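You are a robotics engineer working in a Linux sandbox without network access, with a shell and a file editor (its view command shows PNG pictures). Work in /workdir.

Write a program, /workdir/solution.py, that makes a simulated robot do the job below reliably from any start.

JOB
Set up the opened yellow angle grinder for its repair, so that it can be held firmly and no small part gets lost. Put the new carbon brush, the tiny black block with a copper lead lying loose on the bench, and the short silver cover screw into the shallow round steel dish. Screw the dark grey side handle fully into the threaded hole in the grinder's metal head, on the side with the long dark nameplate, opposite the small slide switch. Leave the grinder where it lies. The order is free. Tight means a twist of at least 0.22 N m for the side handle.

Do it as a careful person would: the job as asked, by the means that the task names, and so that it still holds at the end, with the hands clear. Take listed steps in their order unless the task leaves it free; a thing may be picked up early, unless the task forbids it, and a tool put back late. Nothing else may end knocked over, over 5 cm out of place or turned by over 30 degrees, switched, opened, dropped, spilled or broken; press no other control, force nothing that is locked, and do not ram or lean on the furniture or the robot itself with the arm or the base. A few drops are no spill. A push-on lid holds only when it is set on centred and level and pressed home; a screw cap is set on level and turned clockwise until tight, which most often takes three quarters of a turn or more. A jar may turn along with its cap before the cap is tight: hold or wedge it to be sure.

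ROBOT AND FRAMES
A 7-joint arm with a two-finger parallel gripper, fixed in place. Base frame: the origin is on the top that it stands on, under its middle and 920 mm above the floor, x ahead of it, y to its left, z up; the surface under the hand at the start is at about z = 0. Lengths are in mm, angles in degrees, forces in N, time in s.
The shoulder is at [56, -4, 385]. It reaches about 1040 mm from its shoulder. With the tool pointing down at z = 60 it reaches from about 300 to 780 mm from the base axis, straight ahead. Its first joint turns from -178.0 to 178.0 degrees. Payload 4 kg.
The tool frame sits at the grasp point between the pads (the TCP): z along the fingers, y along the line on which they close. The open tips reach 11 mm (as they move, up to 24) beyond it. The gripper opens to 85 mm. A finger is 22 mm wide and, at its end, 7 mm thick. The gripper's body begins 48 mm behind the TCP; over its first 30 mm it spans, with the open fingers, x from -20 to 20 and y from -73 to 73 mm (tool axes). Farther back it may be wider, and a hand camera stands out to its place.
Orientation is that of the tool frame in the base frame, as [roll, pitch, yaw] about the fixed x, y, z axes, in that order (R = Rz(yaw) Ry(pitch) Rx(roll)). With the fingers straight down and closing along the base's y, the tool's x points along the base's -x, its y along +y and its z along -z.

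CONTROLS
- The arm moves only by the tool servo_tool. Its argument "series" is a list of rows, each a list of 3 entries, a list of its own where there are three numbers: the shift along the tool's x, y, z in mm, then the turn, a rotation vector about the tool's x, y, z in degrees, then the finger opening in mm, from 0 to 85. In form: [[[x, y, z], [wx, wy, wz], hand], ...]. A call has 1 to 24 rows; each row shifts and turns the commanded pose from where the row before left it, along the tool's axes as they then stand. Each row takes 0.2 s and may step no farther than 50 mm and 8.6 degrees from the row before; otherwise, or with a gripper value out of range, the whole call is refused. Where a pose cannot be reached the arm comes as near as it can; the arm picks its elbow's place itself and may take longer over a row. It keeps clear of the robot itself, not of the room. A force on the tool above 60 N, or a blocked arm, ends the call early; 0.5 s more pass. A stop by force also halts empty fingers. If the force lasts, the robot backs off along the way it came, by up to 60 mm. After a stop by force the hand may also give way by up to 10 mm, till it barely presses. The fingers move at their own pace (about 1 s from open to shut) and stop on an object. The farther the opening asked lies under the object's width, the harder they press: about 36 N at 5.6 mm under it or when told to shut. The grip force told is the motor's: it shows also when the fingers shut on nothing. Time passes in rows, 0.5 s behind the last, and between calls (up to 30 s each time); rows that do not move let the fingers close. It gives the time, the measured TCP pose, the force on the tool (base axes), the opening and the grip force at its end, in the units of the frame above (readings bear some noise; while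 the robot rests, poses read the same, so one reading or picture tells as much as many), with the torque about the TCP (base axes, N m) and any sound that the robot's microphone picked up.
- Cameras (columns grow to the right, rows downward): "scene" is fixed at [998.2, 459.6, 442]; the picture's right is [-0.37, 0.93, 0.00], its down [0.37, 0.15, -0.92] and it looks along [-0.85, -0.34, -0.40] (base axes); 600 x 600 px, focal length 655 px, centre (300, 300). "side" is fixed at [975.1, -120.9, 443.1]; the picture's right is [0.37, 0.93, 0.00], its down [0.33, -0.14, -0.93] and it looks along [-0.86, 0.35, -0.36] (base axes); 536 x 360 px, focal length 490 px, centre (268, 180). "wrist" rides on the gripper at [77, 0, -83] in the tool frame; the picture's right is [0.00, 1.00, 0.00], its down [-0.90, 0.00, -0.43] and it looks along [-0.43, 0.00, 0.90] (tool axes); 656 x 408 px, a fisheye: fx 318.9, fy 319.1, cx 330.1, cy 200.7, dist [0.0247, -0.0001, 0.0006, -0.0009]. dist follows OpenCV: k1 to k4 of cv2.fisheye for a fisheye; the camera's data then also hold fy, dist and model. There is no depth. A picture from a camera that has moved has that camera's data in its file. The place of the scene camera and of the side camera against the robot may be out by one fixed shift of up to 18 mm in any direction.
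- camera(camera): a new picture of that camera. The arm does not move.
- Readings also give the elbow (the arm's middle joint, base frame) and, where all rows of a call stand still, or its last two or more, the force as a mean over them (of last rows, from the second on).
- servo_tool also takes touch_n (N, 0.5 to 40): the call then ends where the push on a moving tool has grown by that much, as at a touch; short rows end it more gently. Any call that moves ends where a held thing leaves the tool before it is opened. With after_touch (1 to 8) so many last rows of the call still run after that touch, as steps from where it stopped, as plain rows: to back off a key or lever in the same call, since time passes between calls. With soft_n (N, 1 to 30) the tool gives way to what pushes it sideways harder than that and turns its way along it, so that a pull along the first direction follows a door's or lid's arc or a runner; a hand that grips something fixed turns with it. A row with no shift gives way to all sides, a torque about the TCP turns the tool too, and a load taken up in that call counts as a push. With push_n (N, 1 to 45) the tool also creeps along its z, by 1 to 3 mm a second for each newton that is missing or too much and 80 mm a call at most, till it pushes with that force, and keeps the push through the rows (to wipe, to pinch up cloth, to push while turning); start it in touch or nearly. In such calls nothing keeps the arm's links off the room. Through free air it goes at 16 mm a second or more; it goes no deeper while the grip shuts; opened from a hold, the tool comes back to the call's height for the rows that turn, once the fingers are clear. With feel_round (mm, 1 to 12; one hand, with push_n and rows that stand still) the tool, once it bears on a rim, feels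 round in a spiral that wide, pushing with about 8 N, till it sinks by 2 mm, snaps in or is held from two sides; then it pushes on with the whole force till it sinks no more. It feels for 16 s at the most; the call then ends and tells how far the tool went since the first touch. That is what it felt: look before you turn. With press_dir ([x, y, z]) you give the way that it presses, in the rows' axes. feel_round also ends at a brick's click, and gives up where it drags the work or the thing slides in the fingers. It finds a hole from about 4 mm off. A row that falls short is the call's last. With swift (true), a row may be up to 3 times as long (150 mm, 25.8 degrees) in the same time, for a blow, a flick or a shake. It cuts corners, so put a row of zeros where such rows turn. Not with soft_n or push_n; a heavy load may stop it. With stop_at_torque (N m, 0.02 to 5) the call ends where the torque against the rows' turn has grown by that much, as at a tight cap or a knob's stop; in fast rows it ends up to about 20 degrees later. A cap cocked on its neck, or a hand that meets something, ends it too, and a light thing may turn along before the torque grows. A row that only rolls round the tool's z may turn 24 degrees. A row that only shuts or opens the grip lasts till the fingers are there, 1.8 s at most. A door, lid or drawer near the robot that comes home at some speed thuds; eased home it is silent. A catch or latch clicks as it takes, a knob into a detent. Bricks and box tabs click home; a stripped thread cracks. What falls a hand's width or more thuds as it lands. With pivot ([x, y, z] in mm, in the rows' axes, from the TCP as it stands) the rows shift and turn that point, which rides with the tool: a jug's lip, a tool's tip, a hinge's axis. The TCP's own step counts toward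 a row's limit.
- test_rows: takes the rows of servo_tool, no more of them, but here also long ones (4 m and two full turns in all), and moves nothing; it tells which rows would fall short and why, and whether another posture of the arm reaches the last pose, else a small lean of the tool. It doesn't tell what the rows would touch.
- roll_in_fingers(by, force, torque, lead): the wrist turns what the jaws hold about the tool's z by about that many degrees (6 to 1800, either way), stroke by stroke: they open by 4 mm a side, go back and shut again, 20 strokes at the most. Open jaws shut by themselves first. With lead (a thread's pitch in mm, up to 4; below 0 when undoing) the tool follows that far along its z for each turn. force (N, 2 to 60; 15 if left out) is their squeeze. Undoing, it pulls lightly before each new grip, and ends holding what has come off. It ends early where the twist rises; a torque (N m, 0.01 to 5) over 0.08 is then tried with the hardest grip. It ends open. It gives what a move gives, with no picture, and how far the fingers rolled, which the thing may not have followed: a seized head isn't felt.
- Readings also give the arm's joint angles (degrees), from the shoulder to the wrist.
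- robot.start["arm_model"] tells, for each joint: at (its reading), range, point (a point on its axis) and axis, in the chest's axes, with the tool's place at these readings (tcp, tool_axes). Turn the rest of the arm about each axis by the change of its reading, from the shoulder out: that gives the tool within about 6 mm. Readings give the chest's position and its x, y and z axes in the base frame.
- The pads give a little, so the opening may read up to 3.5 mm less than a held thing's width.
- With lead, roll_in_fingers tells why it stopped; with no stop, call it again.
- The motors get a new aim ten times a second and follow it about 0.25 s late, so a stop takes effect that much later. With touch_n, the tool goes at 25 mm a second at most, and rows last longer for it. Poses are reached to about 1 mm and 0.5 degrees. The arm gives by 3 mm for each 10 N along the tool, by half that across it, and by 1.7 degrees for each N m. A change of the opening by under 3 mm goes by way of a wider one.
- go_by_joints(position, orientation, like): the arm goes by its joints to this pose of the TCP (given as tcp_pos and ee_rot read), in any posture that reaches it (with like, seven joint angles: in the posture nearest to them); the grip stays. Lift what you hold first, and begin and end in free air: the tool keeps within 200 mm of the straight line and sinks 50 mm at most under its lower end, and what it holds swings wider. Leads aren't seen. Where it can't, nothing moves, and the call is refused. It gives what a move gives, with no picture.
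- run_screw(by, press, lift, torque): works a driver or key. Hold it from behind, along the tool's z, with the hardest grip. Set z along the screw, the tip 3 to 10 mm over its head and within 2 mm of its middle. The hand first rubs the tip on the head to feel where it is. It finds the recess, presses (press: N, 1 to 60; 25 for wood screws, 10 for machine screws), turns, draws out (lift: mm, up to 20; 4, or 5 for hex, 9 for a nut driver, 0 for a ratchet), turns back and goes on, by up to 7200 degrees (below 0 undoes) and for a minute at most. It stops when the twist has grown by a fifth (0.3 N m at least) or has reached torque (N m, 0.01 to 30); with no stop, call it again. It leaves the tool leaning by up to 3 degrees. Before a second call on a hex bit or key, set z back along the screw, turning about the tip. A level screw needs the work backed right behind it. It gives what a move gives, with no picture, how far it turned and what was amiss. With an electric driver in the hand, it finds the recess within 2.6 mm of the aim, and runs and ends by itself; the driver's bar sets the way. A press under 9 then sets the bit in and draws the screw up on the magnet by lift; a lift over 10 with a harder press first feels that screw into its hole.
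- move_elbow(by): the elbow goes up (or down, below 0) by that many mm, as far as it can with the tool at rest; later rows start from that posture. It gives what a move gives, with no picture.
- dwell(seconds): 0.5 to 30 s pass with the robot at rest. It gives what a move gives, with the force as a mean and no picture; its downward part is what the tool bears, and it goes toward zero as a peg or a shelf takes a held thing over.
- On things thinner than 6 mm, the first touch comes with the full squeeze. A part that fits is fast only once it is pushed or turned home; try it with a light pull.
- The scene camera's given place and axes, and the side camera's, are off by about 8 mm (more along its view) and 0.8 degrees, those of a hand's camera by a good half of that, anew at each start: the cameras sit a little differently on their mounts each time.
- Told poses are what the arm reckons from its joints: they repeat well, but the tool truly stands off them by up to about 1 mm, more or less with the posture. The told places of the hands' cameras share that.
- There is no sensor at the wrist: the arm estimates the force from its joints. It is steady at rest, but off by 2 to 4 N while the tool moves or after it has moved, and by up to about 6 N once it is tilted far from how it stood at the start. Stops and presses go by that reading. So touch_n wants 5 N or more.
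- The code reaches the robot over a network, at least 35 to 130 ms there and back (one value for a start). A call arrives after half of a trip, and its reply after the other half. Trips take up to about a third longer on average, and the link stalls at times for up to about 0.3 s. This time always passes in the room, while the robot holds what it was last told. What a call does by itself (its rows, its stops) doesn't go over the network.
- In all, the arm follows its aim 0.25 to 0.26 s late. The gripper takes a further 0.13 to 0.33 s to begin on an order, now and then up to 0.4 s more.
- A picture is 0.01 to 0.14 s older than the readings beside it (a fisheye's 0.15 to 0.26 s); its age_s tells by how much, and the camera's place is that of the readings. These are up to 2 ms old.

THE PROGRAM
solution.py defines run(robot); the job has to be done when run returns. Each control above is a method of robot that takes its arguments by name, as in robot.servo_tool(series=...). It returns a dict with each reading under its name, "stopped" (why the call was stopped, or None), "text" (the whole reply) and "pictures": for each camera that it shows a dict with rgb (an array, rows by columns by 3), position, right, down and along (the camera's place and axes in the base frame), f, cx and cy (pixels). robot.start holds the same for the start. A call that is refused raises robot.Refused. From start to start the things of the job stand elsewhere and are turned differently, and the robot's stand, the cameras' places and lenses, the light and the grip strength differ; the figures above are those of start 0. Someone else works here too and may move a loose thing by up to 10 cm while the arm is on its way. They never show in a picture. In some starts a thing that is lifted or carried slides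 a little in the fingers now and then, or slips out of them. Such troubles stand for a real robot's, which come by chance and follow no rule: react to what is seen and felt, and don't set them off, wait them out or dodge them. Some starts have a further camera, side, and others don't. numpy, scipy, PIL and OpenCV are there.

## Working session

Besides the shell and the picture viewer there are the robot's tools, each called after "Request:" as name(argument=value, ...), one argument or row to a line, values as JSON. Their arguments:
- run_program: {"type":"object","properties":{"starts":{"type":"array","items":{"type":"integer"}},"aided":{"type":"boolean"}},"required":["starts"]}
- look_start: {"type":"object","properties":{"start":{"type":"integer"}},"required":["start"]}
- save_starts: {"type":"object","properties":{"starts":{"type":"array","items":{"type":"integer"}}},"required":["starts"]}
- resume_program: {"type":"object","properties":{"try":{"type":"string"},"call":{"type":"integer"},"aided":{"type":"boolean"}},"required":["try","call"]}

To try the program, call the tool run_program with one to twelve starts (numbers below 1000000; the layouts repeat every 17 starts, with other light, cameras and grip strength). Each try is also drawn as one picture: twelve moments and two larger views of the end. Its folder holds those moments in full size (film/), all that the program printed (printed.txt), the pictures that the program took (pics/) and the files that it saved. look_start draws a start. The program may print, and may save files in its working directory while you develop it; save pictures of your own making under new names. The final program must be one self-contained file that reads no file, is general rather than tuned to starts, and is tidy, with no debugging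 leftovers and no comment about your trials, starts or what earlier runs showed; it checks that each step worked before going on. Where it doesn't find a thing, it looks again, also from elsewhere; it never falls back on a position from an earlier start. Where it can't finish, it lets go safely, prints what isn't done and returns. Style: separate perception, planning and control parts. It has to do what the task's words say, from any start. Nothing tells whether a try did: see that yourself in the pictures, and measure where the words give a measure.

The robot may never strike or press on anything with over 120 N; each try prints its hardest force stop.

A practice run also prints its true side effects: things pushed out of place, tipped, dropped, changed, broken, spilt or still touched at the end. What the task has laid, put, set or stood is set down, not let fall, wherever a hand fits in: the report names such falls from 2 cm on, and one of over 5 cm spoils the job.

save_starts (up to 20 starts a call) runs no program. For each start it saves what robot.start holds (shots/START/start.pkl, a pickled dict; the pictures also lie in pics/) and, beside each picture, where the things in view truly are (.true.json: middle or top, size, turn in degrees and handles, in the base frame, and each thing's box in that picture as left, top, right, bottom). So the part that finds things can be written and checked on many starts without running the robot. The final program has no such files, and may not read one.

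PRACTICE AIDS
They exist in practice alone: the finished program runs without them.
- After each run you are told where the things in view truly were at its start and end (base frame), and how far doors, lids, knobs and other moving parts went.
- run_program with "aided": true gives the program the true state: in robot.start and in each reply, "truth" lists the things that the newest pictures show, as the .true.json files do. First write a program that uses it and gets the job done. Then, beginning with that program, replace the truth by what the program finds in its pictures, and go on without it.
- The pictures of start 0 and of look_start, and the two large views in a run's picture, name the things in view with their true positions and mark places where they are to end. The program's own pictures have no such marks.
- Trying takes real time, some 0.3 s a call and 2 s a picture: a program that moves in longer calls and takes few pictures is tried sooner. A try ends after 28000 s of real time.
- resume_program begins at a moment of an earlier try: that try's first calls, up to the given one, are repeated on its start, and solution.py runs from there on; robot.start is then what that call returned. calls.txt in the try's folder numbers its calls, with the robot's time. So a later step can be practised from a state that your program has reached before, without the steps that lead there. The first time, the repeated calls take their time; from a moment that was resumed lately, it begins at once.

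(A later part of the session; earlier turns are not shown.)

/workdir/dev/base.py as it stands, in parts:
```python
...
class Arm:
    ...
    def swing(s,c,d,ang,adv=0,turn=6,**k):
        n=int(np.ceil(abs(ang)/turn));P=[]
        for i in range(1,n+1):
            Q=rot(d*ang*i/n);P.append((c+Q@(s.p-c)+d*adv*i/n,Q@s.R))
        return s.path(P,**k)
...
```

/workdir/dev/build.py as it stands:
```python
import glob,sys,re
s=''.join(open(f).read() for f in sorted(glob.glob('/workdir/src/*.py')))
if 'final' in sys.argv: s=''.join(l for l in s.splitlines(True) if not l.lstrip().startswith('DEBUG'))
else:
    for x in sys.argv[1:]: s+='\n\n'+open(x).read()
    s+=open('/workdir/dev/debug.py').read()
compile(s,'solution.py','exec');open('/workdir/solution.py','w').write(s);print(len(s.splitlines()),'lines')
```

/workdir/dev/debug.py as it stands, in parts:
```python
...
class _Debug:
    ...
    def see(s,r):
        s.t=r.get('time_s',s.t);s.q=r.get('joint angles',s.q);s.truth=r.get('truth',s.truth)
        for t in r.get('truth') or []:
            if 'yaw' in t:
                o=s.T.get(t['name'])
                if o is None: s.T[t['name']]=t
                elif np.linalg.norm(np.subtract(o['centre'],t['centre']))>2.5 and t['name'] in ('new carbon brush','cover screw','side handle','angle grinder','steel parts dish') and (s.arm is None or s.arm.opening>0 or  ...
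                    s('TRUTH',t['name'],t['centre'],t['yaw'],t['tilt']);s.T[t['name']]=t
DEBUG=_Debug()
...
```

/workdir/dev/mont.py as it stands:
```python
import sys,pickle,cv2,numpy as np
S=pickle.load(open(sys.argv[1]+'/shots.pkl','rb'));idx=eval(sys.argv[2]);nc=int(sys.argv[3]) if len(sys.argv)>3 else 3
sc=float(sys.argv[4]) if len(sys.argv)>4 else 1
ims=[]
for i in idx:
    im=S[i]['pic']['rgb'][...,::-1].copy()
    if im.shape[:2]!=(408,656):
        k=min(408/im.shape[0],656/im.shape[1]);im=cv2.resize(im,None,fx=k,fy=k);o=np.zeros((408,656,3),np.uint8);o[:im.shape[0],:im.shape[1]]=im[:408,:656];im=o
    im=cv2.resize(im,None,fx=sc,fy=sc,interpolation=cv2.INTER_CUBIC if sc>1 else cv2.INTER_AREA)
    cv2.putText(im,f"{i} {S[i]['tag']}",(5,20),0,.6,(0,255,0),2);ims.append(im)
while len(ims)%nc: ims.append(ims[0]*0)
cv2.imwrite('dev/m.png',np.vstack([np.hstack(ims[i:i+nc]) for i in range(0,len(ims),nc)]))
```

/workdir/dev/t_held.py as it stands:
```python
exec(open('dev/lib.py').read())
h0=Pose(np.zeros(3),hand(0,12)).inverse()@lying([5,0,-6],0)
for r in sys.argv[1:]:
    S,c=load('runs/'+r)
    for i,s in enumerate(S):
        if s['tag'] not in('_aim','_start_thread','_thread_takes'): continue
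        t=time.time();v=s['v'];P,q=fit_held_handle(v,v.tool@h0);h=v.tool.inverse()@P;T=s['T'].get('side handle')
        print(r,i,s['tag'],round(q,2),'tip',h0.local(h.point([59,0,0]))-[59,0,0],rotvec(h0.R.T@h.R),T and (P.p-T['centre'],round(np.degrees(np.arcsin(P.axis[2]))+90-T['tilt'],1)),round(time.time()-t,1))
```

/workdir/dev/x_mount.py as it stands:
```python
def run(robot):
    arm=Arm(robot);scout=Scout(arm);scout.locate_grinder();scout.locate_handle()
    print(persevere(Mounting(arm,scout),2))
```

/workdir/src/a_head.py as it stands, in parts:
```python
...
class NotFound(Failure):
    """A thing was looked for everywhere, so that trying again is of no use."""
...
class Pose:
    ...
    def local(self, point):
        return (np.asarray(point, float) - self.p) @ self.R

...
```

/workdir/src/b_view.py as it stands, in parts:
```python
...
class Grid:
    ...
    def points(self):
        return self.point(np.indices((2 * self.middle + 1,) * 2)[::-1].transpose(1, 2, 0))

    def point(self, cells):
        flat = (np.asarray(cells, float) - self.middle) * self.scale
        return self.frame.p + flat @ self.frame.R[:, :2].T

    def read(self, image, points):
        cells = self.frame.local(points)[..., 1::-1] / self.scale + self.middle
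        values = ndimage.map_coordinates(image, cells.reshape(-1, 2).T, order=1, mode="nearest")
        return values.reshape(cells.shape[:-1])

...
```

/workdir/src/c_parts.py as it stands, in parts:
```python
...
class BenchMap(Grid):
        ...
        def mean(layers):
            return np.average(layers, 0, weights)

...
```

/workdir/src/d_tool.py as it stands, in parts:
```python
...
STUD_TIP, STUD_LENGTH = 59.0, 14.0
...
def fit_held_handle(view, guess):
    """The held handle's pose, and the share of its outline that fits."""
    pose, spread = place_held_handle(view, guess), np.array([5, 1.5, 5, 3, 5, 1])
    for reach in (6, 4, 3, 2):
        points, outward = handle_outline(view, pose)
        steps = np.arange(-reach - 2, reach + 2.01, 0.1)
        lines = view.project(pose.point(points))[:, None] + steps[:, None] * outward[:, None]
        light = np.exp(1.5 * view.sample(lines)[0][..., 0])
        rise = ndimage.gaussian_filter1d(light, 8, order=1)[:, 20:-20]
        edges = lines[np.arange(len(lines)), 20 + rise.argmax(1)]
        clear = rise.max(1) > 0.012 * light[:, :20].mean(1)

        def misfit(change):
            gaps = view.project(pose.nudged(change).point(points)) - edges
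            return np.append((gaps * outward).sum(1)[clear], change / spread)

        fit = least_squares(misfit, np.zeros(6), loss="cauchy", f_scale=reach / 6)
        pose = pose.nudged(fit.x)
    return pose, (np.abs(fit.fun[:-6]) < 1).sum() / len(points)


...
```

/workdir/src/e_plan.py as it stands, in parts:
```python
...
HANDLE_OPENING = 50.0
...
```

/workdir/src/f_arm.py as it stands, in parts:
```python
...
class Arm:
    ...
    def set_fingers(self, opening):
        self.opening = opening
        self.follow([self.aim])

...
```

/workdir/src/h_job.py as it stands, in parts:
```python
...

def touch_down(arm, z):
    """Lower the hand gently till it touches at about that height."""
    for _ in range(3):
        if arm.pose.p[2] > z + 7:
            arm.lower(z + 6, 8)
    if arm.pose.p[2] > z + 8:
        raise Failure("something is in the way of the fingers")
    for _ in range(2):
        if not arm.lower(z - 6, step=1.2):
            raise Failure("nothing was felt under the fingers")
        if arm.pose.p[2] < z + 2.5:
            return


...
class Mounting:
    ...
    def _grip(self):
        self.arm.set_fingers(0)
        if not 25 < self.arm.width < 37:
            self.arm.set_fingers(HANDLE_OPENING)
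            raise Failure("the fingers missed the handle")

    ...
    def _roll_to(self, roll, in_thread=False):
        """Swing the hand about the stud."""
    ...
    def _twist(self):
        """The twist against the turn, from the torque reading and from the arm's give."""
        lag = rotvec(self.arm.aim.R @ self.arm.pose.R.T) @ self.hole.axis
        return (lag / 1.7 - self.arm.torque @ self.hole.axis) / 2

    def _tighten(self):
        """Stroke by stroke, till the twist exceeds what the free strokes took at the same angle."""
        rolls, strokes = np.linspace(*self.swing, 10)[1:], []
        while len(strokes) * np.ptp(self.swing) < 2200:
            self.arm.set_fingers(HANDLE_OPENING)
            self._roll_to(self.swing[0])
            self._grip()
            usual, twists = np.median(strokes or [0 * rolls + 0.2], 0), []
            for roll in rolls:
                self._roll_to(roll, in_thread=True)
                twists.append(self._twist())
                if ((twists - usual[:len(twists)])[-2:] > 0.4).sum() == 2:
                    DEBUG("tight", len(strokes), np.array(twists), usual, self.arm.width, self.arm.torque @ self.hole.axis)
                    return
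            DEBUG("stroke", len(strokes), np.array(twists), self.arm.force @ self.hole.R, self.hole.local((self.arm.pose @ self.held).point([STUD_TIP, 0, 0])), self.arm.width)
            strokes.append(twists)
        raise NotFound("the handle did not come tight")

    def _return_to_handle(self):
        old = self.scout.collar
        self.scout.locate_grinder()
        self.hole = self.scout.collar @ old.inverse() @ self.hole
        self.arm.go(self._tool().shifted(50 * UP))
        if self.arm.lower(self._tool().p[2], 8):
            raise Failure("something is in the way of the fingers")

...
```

Request:
run_program(
  starts=[1,14,3],
  aided=true,
)

```text
start 1: the program ran to its end; ended at 325 s after 225 calls; force stops 0; side effects: none; picture: runs/013_start1/film.png
truly, at the start (base frame, mm): new carbon brush middle [544.0, 309.0, 3.0], turned 45.0 degrees; steel parts dish middle [192.0, 375.0, 21.0], turned -161.0 degrees; cover screw middle [513.0, 237.0, 3.0], turned 45.0 degrees; side handle thread middle [475.0, -21.0, 58.0], turned 45.0 degrees; spindle lock button middle [476.0, 9.0, 82.0], slid to -0.0 (shut 0.0, open 4.0); angle grinder middle [521.0, 70.0, 39.0], turned 135.0 degrees; guard clamp lever middle [439.0, -44.0, 35.0], turned to -0.0 degrees (shut 0.0, open 70.0); grinder switch middle [505.0, 102.0, 43.0], slid to -0.0 (shut 0.0, open 12.0); disc guard middle [454.0, 15.0, 20.0], turned to -0.0 degrees (shut -40.0, open 40.0); upper brush spring middle [571.0, 123.0, 53.0], turned to 0.0 degrees (shut 0.0, open 80.0); worn grinding disc middle [440.0, -13.0, 18.0], turned 45.0 degrees; worn carbon brush middle [577.0, 126.0, 45.0], turned 45.0 degrees; solder spool middle [353.0, -129.0, 18.0], turned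 45.0 degrees; tape lock slider middle [294.0, -60.0, 18.0], slid to 0.0 (shut 0.0, open 6.0); side handle middle [340.0, 98.0, 21.0], turned 45.0 degrees; tape hook middle [282.0, -67.0, 17.0], slid to -0.0 (shut 0.0, open 48.0)
truly, at the end (base frame, mm): new carbon brush middle [544.0, 309.0, 3.0], turned 45.0 degrees; steel parts dish middle [192.0, 375.0, 21.0], turned -161.0 degrees; cover screw middle [513.0, 237.0, 3.0], turned 45.0 degrees; side handle thread middle [477.0, -22.0, 58.0], turned 46.0 degrees; side handle middle [512.0, -57.0, 57.0], turned -134.0 degrees; spindle lock button middle [478.0, 8.0, 82.0], slid to -0.0 (shut 0.0, open 4.0); guard clamp lever middle [440.0, -44.0, 34.0], turned to -0.0 degrees (shut 0.0, open 70.0); angle grinder middle [522.0, 69.0, 39.0], turned 135.0 degrees; worn grinding disc middle [441.0, -13.0, 18.0], turned 46.0 degrees; disc guard middle [454.0, 15.0, 20.0], turned to 0.0 degrees (shut -40.0, open 40.0); grinder switch middle [506.0, 102.0, 44.0], slid to -0.0 (shut 0.0, open 12.0); upper brush spring middle [572.0, 122.0, 53.0], turned to 0.0 degrees (shut 0.0, open 80.0); solder spool middle [353.0, -129.0, 18.0], turned 45.0 degrees; worn carbon brush middle [578.0, 126.0, 45.0], turned 46.0 degrees; tape lock slider middle [294.0, -60.0, 18.0], slid to 0.0 (shut 0.0, open 6.0); tape hook middle [282.0, -67.0, 17.0], slid to -0.0 (shut 0.0, open 48.0)
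truly, parts that move: spindle lock button slides from 0 (shut) to 4 (open) mm: -0 at the start, -0 to -0 on the way, -0 at the end; guard clamp lever turns from 0 (shut) to 70 (open) degrees: -0 at the start, -0 to -0 on the way, -0 at the end; grinder switch slides from 0 (shut) to 12 (open) mm: -0 at the start, -0 to -0 on the way, -0 at the end; disc guard turns from -40 (shut) to 40 (open) degrees: -0 at the start, -0 to -0 on the way, 0 at the end; upper brush spring turns from 0 (shut) to 80 (open) degrees: 0 at the start, 0 to 0 on the way, 0 at the end; tape lock slider slides from 0 (shut) to 6 (open) mm: 0 at the start, 0 to 0 on the way, 0 at the end; tape hook slides from 0 (shut) to 48 (open) mm: -0 at the start, -0 to -0 on the way, -0 at the end; soldering gun trigger slides from 0 (shut) to 6 (open) mm: -0 at the start, -0 to -0 on the way, -0 at the end
None

start 14: the program ran to its end; ended at 343 s after 242 calls; force stops 0; side effects: none; picture: runs/013_start14/film.png
truly, at the start (base frame, mm): new carbon brush middle [580.0, 344.0, 3.0], turned 45.0 degrees; steel parts dish middle [331.0, 502.0, 21.0], turned 174.0 degrees; cover screw middle [548.0, 272.0, 3.0], turned 45.0 degrees; spindle lock button middle [512.0, 44.0, 82.0], slid to -0.0 (shut 0.0, open 4.0); guard clamp lever middle [474.0, -8.0, 35.0], turned to -0.0 degrees (shut 0.0, open 70.0); angle grinder middle [556.0, 105.0, 39.0], turned 135.0 degrees; worn grinding disc middle [476.0, 23.0, 18.0], turned 45.0 degrees; disc guard middle [489.0, 50.0, 20.0], turned to -0.0 degrees (shut -40.0, open 40.0); solder spool middle [389.0, -94.0, 18.0], turned 45.0 degrees; grinder switch middle [540.0, 138.0, 43.0], slid to -0.0 (shut 0.0, open 12.0);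 tape lock slider middle [330.0, -25.0, 18.0], slid to 0.0 (shut 0.0, open 6.0); tape hook middle [317.0, -32.0, 17.0], slid to -0.0 (shut 0.0, open 48.0); tape measure middle [307.0, 3.0, 17.0], turned 48.0 degrees; solder offcut middle [315.0, -82.0, 1.0], turned 45.0 degrees; side handle middle [376.0, 133.0, 21.0], turned 45.0 degrees; spare switch rocker middle [302.0, 68.0, 7.0], turned to -10.0 degrees (shut -10.0, open 10.0)
truly, at the end (base frame, mm): new carbon brush middle [580.0, 344.0, 3.0], turned 45.0 degrees; steel parts dish middle [331.0, 502.0, 21.0], turned 174.0 degrees; cover screw middle [548.0, 272.0, 3.0], turned 45.0 degrees; side handle thread middle [512.0, 13.0, 58.0], turned 46.0 degrees; side handle middle [548.0, -22.0, 57.0], turned -134.0 degrees; spindle lock button middle [513.0, 43.0, 82.0], slid to -0.0 (shut 0.0, open 4.0); guard clamp lever middle [475.0, -9.0, 34.0], turned to -0.0 degrees (shut 0.0, open 70.0); angle grinder middle [557.0, 104.0, 39.0], turned 136.0 degrees; worn grinding disc middle [476.0, 22.0, 18.0], turned 46.0 degrees; disc guard middle [489.0, 50.0, 20.0], turned to -0.0 degrees (shut -40.0, open 40.0); grinder switch middle [541.0, 137.0, 44.0], slid to -0.0 (shut 0.0, open 12.0); upper brush spring middle [607.0, 157.0, 53.0], turned to 0.0 degrees (shut 0.0, open 80.0); solder spool middle [389.0, -94.0, 18.0], turned 45.0 degrees; worn carbon brush middle [613.0, 161.0, 45.0], turned 46.0 degrees; tape lock slider middle [330.0, -25.0, 18.0], slid to 0.0 (shut 0.0, open 6.0); tape hook middle [317.0, -32.0, 17.0], slid to -0.0 (shut 0.0, open 48.0)
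truly, parts that move: spindle lock button slides from 0 (shut) to 4 (open) mm: -0 at the start, -0 to -0 on the way, -0 at the end; guard clamp lever turns from 0 (shut) to 70 (open) degrees: -0 at the start, -0 to -0 on the way, -0 at the end; disc guard turns from -40 (shut) to 40 (open) degrees: -0 at the start, -0 to -0 on the way, -0 at the end; grinder switch slides from 0 (shut) to 12 (open) mm: -0 at the start, -0 to -0 on the way, -0 at the end; tape lock slider slides from 0 (shut) to 6 (open) mm: 0 at the start, 0 to 0 on the way, 0 at the end; tape hook slides from 0 (shut) to 48 (open) mm: -0 at the start, -0 to -0 on the way, -0 at the end; spare switch rocker turns from -10 (shut) to 10 (open) degrees: -10 at the start, -10 to -10 on the way, -10 at the end; vice jaw slides from 0 (shut) to 80 (open) mm: 0 at the start, 0 to 0 on the way, 0 at the end
None

start 3: the program ran to its end; ended at 328 s after 229 calls; force stops 0; side effects: none; picture: runs/013_start3/film.png
truly, at the start (base frame, mm): new carbon brush middle [544.0, 309.0, 3.0], turned 45.0 degrees; steel parts dish middle [126.0, 283.0, 21.0], turned 26.0 degrees; cover screw middle [513.0, 237.0, 3.0], turned 45.0 degrees; side handle thread middle [475.0, -21.0, 58.0], turned 45.0 degrees; pin spanner middle [406.0, 361.0, 5.0], turned 51.0 degrees; brush box flap middle [336.0, 194.0, 16.0], turned to -0.0 degrees (shut 0.0, open 130.0); carbon brush box middle [336.0, 194.0, 8.0], turned 59.0 degrees; grinder plug middle [579.0, 423.0, 14.0], turned 65.0 degrees; side handle middle [340.0, 98.0, 21.0], turned 45.0 degrees; grinder switch middle [505.0, 102.0, 43.0], slid to -0.0 (shut 0.0, open 12.0); upper brush spring middle [571.0, 123.0, 53.0], turned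 to 0.0 degrees (shut 0.0, open 80.0); flat screwdriver middle [230.0, 147.0, 10.0], turned -115.0 degrees; worn carbon brush middle [577.0, 126.0, 45.0], turned 45.0 degrees; diagonal pliers middle [658.0, 338.0, 9.0], turned 35.0 degrees; angle grinder middle [521.0, 70.0, 39.0], turned 135.0 degrees; spindle lock button middle [476.0, 9.0, 82.0], slid to -0.0 (shut 0.0, open 4.0)
truly, at the end (base frame, mm): new carbon brush middle [544.0, 309.0, 3.0], turned 45.0 degrees; steel parts dish middle [126.0, 283.0, 21.0], turned 26.0 degrees; cover screw middle [513.0, 237.0, 3.0], turned 45.0 degrees; side handle thread middle [477.0, -22.0, 58.0], turned 46.0 degrees; side handle middle [512.0, -57.0, 57.0], turned -134.0 degrees; spindle lock button middle [478.0, 8.0, 82.0], slid to -0.0 (shut 0.0, open 4.0); guard clamp lever middle [439.0, -44.0, 34.0], turned to -0.0 degrees (shut 0.0, open 70.0); angle grinder middle [522.0, 69.0, 39.0], turned 135.0 degrees; worn grinding disc middle [441.0, -12.0, 18.0], turned 46.0 degrees; disc guard middle [454.0, 15.0, 20.0], turned to 0.0 degrees (shut -40.0, open 40.0); grinder switch middle [506.0, 102.0, 44.0], slid to -0.0 (shut 0.0, open 12.0); upper brush spring middle [572.0, 123.0, 53.0], turned to 0.0 degrees (shut 0.0, open 80.0); solder spool middle [353.0, -129.0, 18.0], turned 45.0 degrees; worn carbon brush middle [578.0, 126.0, 45.0], turned 46.0 degrees; tape lock slider middle [294.0, -60.0, 18.0], slid to 0.0 (shut 0.0, open 6.0); tape hook middle [282.0, -67.0, 17.0], slid to -0.0 (shut 0.0, open 48.0)
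truly, parts that move: brush box flap turns from 0 (shut) to 130 (open) degrees: -0 at the start, -0 to -0 on the way, -0 at the end; grinder switch slides from 0 (shut) to 12 (open) mm: -0 at the start, -0 to -0 on the way, -0 at the end; upper brush spring turns from 0 (shut) to 80 (open) degrees: 0 at the start, 0 to 0 on the way, 0 at the end; spindle lock button slides from 0 (shut) to 4 (open) mm: -0 at the start, -0 to -0 on the way, -0 at the end; disc guard turns from -40 (shut) to 40 (open) degrees: -0 at the start, -0 to -0 on the way, 0 at the end; guard clamp lever turns from 0 (shut) to 70 (open) degrees: -0 at the start, -0 to -0 on the way, -0 at the end; spare switch rocker turns from -10 (shut) to 10 (open) degrees: -10 at the start, -10 to -10 on the way, -10 at the end; tape lock slider slides from 0 (shut) to 6 (open) mm: 0 at the start, 0 to 0 on the way, 0 at the end
None
```

```bash
cd /workdir && grep -v -E "push -|guesses|bare" runs/013_start1/log.txt | cut -c1-190 | tail -42; for s in 14 3; do echo; grep -E "held|aim|\] pull|tight|FAIL|stroke (9|1.) |push [3-6] " runs/013_start$s/log.txt | cut -c1-190; done
```

```text
[23 54s #10] grinder [480.06  28.65  50.  ] -134.5
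[25 56s #11] grinder [477.7   26.51  50.  ] -134.43
[27 64s #12] handle 0.78 [340.11  97.44  21.  ] -44.5
[29 68s #13] grinder [478.35  26.74  50.  ] -134.34
[34 78s #15] hole [478.   -22.83  57.6 ] [ 0.1  0.4 -0.4] 0.56
[37 85s #16] handle 0.79 [340.07  97.7   21.  ] -44.5
[39 90s #17] hover 0.75 [340.6   98.24  21.  ] -44.5
[49 111s #20] held 0.72 [58.42 -0.39  1.76] 3.45
[49 111s #20] aim [478.36 -23.18  58.3 ] [-0.5  0.   0.7] 0.66
[57 122s #20]   push 0 1.81 [-0.75  0.19  0.07] [-0.64  0.08 -1.28]
[58 123s #20]   push 1 1.39 [ 0.66  0.03 -0.43] [-0.98 -0.02 -1.13]
[59 124s #20]   push 2 2.44 [ 1.51 -0.09  0.07] [-1.79 -0.34 -1.65]
[60 125s #20]   push 3 2.07 [ 2.78 -0.02 -0.33] [-1.8  -0.53 -1.64]
[61 126s #20]   push 4 3.26 [ 2.85 -0.1  -0.43] [-1.6  -0.47 -1.52]
[62 128s #20]   push 5 1.87 [ 4.69  0.02 -0.03] [-1.43  0.12 -1.47]
[63 129s #20]   push 6 2.09 [ 5.55  0.61 -0.43] [-1.43 -0.05 -1.03]
[68 133s #20]   push 5.0 1.1 [ 4.67  0.05 -0.18] [-0.69 -0.35 -3.29]
[69 134s #20]   push 6.0 1.96 [ 5.52 -0.1  -0.28] [-1.29 -0.58 -2.38]
[70 135s #20]   push 7.0 1.15 [ 7.   -0.04 -0.58] [-1.21 -0.66 -1.29]
[71 137s #20]   push 8.0 2.48 [ 7.07 -0.12 -0.58] [-1.11 -0.62 -1.18]
[72 138s #20]   push 9.0 1.2 [ 8.64  0.26 -0.18] [-0.66 -0.48 -2.32]
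[73 139s #20]   push 10.0 4.29 [ 8.97  0.21 -0.1 ] [-2.76 -0.78 -1.44]
[74 140s #20]   push 11.0 5.87 [ 9.09  0.24 -0.11] [-3.19 -0.94 -2.11]
[78 146s #21]   pull 9.81 4.9 [9.07 0.32 0.37] [-3.74 -2.12  1.68]
[79 147s #21]   pull 8.31 0.81 [8.64 0.26 0.09] [-1.28 -1.39  1.19]
[80 148s #21]   pull 6.81 -4.08 [7.99 0.09 0.14] [ 2.31 -0.78  1.47]
[81 148s #22] pull (-45, 45) 11.31 8.27 -0.0
[83 151s #22] TRUTH side handle [515.0, -59.0, 57.0] 45.0 91
[94 164s #22] stroke 0 [ 0.09 -0.01 -0.03 -0.04  0.05 -0.01 -0.18 -0.18  0.02] [ 1.51 -3.55 -1.6 ] [ 9.94  0.06 -0.04] 31.7
[106 179s #22] stroke 1 [ 0.21 -0.01  0.01  0.06 -0.07  0.01 -0.05 -0.   -0.12] [-1.29 -1.82 -0.6 ] [ 9.38  0.24 -0.05] 31.7
[118 194s #22] stroke 2 [ 0.04 -0.01  0.05  0.02 -0.11 -0.02 -0.09 -0.02 -0.11] [ 0.46 -2.62 -2.  ] [ 9.71  0.3  -0.23] 31.7
[130 209s #22] stroke 3 [-0.01  0.03  0.07  0.12 -0.   -0.06 -0.04  0.06 -0.1 ] [-1.37 -2.32  1.1 ] [10.58 -0.11  0.17] 31.7
[142 223s #22] stroke 4 [-0.   -0.    0.11 -0.04 -0.03 -0.02 -0.08 -0.07  0.01] [-1.02 -2.82 -0.7 ] [10.51  0.18 -0.09] 31.7
[154 238s #22] stroke 5 [ 0.13  0.08 -0.02  0.02  0.07 -0.06 -0.07 -0.03 -0.05] [-1.37 -2.46  0.2 ] [10.51  0.09  0.25] 31.7
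[166 252s #22] stroke 6 [ 0.04  0.1   0.15  0.12 -0.06 -0.07 -0.14 -0.07 -0.02] [-0.38 -1.9  -2.1 ] [11.55  0.23  0.02] 31.7
[178 268s #22] stroke 7 [ 0.01  0.14  0.05 -0.    0.01 -0.01 -0.09  0.02 -0.14] [ 0.89 -2.63 -1.6 ] [11.42  0.12 -0.08] 31.7
[179 269s #22] TRUTH side handle [512.0, -58.0, 57.0] 44.0 91
[190 282s #22] stroke 8 [ 0.14  0.08  0.04  0.08  0.02 -0.05 -0.09 -0.06 -0.12] [-1.16 -2.11 -1.  ] [12.07  0.03  0.19] 31.7
[202 297s #22] stroke 9 [ 0.09  0.08  0.12 -0.    0.01  0.04 -0.09 -0.   -0.1 ] [ 0.19 -2.19  0.5 ] [12.43  0.11  0.04] 31.7
[214 312s #22] stroke 10 [ 0.02  0.05  0.1  -0.12  0.12 -0.08 -0.02  0.09  0.28] [ 0.92 -0.36 -0.1 ] [12.83 -0.41  0.25] 31.7
[219 320s #22] tight 11 [0.78 0.5 ] [ 0.04  0.05  0.05  0.02  0.01 -0.02 -0.09 -0.02 -0.1 ] 31.7 -0.62
[225 325s #24] END

[47 105s #19] held 0.96 [56.53 -0.16  3.66] 10.2
[47 105s #19] aim [513.66  11.82  59.1 ] [ 0.1 -0.1  0. ] 0.66
[58 119s #19]   push 3 1.42 [ 2.86  0.38 -0.22] [-1.31 -0.83  1.18]
[59 121s #19]   push 4 1.27 [ 3.99  0.51 -0.62] [-1.36 -0.91  1.36]
[60 122s #19]   push 5 1.34 [4.84 0.22 0.08] [-1.2  -0.53  1.44]
[61 123s #19]   push 6 0.11 [ 5.75 -0.01 -0.32] [ 0.16 -0.39  0.98]
[80 144s #21] pull (-45, 45) 12.31 8.07 -0.0
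[201 295s #21] stroke 9 [-0.13  0.11  0.02  0.05  0.04  0.19  0.03  0.13  0.08] [ 1.27 -0.58  3.  ] [13.04 -0.45  0.14] 32.0
[213 309s #21] stroke 10 [-0.12 -0.1  -0.11  0.13  0.04  0.07  0.07  0.28  0.37] [ 3.52 -1.45  0.2 ] [13.66 -0.56 -0.09] 31.6
[225 324s #21] stroke 11 [0.29 0.48 0.16 0.3  0.38 0.32 0.47 0.24 0.24] [ 1.83 -1.01  1.  ] [13.77 -0.54  0.03] 32.0
[236 337s #21] tight 12 [0.33 0.32 0.25 0.36 0.33 0.36 0.55 0.49] [-0.08 -0.03 -0.02  0.02  0.02  0.03  0.07  0.08  0.08] 31.6 -0.57

[50 111s #20] held 0.69 [58.31 -0.53 -0.52] 0.63
[50 111s #20] aim [477.91 -24.16  58.2 ] [-0.2  0.2 -0.3] 0.69
[61 125s #20]   push 3 -1.25 [ 3.21 -0.85 -0.85] [ 0.99  0.13 -0.28]
[62 126s #20]   push 4 -1.9 [4.21 0.13 0.15] [ 1.67 -0.43 -0.13]
[63 127s #20]   push 5 -2.6 [ 5.48 -0.45 -0.25] [ 1.85  0.01 -0.72]
[64 128s #20]   push 6 -2.61 [ 6.33 -0.31 -0.35] [ 2.12  0.09 -0.67]
[82 147s #22] pull (-45, 45) 11.31 4.26 -0.0
[203 296s #22] stroke 9 [-0.2   0.03  0.06 -0.05 -0.09 -0.01 -0.04 -0.19  0.03] [4.47 1.86 0.7 ] [12.25 -0.79 -0.11] 31.7
[215 312s #22] stroke 10 [-0.28 -0.11 -0.08 -0.08 -0.11  0.07  0.05  0.23  0.18] [ 2.33 -0.24  1.3 ] [11.8  -1.32  0.24] 31.7
[223 323s #22] tight 11 [0.29 0.32 0.34 0.37 0.46] [-0.2  -0.06 -0.06 -0.05 -0.01  0.02  0.05 -0.01 -0.  ] 31.7 -0.33
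```

```bash
cd /workdir && rm -f dev/m.png && python3 dev/mont.py runs/013_start1 "[-4,-3,-2,-1]" 2 1
```

```text
(no output)
```

View /workdir/dev/m.png

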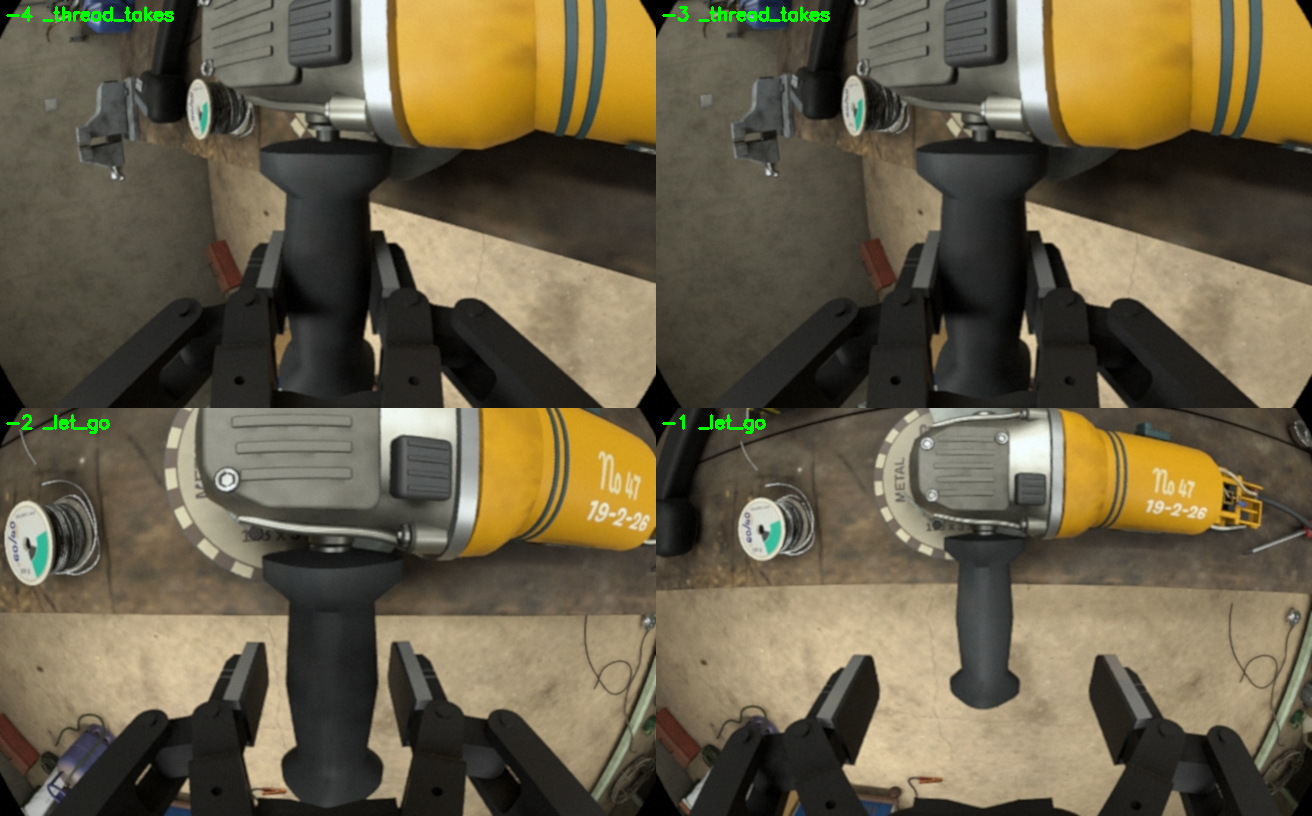

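```bash
cd /workdir
python3 - <<'E'
s=open('src/d_tool.py').read()
s=s.replace('''    return pose, (np.abs(fit.fun[:-6]) < 1).sum() / len(points)''','''    front = points[:, 0] > 0
    return pose, (np.abs(fit.fun[:-6])[front[clear]] < 1).sum() / front.sum()''').replace("and the share of its outline that fits.","and the share of its front half's outline that fits.")
open('src/d_tool.py','w').write(s)
s=open('src/h_job.py').read()
a=s.index("    def _tighten");b=s.index("    def _return_to_handle")
s=s[:a]+'''    def _tighten(self):
        """Stroke by stroke, till the twist exceeds what the free strokes took at the same angle."""
        rolls, strokes, excess = np.linspace(*self.swing, 10)[1:], [], [0] * 9
        while len(strokes) * np.ptp(self.swing) < 2200:
            self.arm.set_fingers(HANDLE_OPENING)
            self._roll_to(self.swing[0])
            self._grip()
            twists = []
            for roll, usual in zip(rolls, np.median([0 * rolls] + strokes[:8], 0)):
                self._roll_to(roll, in_thread=True)
                twists.append(self._twist())
                excess.append(twists[-1] - usual)
                if min(excess[-2:]) > 2.3 * TIGHT or np.mean(excess[-9:]) > 1.2 * TIGHT:
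                    DEBUG("tight", len(strokes), np.array(excess[-12:]), self.arm.width, DEBUG.grip)
                    return
            DEBUG("stroke", len(strokes), np.array(twists), self.arm.force @ self.hole.R, self.hole.local((self.arm.pose @ self.held).point([STUD_TIP, 0, 0])), self.arm.width)
            strokes.append(twists)
        raise NotFound("the handle did not come tight")

'''+s[b:]
s=s.replace('''the job


def touch_down''','''the job

TIGHT = 0.22


def touch_down''')
open('src/h_job.py','w').write(s)
s=open('dev/debug.py').read()
s=s.replace("s.t=r.get('time_s',s.t);","s.grip=r.get('grasp_force',getattr(s,'grip',0));s.t=r.get('time_s',s.t);")
open('dev/debug.py','w').write(s)
E
python3 dev/t_held.py 013_start1 013_start14 013_start3; python3 dev/build.py
```

```text
013_start1 18 _aim 0.83 tip [-0.56 -0.47  1.88] [-6.86 -3.73 -0.3 ] (array([ 0.4 ,  0.42, -1.25]), np.float64(1.1)) 0.6
013_start1 19 _aim 0.82 tip [-0.55 -0.44  1.9 ] [-6.87 -3.75 -0.29] (array([ 0.61,  0.92, -0.62]), np.float64(0.7)) 0.7
013_start1 20 _aim 0.84 tip [-0.54 -0.45  1.81] [-6.74 -3.68 -0.29] (array([ 0.11,  1.12, -1.17]), np.float64(0.5)) 0.7
013_start1 21 _thread_takes 0.73 tip [-0.51 -0.56  1.21] [-7.45 -3.26 -0.41] (array([ 0.09, -0.55, -1.16]), np.float64(0.5)) 0.7
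013_start1 22 _thread_takes 0.77 tip [-0.48 -0.56  1.32] [-7.71 -3.35 -0.41] (array([-0.32, -0.51, -1.26]), np.float64(0.2)) 0.7
013_start14 17 _aim 0.93 tip [-2.47 -0.13  3.62] [ -6.32 -10.42  -0.57] (array([ 0.67,  0.62, -0.08]), np.float64(0.2)) 0.6
013_start14 18 _aim 0.94 tip [-2.45 -0.14  3.7 ] [ -6.31 -10.44  -0.58] (array([0.18, 0.9 , 0.97]), np.float64(-0.3)) 0.6
013_start14 19 _aim 0.94 tip [-2.46 -0.15  3.66] [ -6.35 -10.42  -0.58] (array([-0.02,  0.06,  0.74]), np.float64(0.2)) 0.6
013_start14 20 _thread_takes 0.68 tip [-2.49 -0.64  3.03] [-7.47 -9.82 -1.14] (array([0.34, 0.51, 0.11]), np.float64(-0.1)) 0.6
013_start14 21 _thread_takes 0.66 tip [-2.53 -0.61  3.14] [-7.34 -9.97 -1.08] (array([ 0.17,  0.11, -0.08]), np.float64(-0.3)) 0.6
013_start3 18 _aim 0.87 tip [-0.64 -0.53 -0.5 ] [-5.02 -0.41 -0.25] (array([ 0.01, -0.06, -0.55]), np.float64(0.1)) 0.7
013_start3 19 _aim 0.84 tip [-0.67 -0.53 -0.51] [-5.3  -0.41 -0.24] (array([0.36, 0.27, 0.02]), np.float64(0.6)) 0.7
013_start3 20 _aim 0.85 tip [-0.66 -0.47 -0.54] [-4.72 -0.4  -0.2 ] (array([-0.35,  0.1 , -0.22]), np.float64(0.6)) 0.7
013_start3 21 _thread_takes 0.71 tip [-0.54 -0.55 -0.92] [-4.92 -0.06 -0.29] (array([-0.36, -1.11,  0.42]), np.float64(0.5)) 0.7
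013_start3 22 _thread_takes 0.78 tip [-0.53 -0.57 -0.79] [-5.11 -0.12 -0.29] (array([-0.13, -0.31,  0.39]), np.float64(0.1)) 0.7
1451 lines
```

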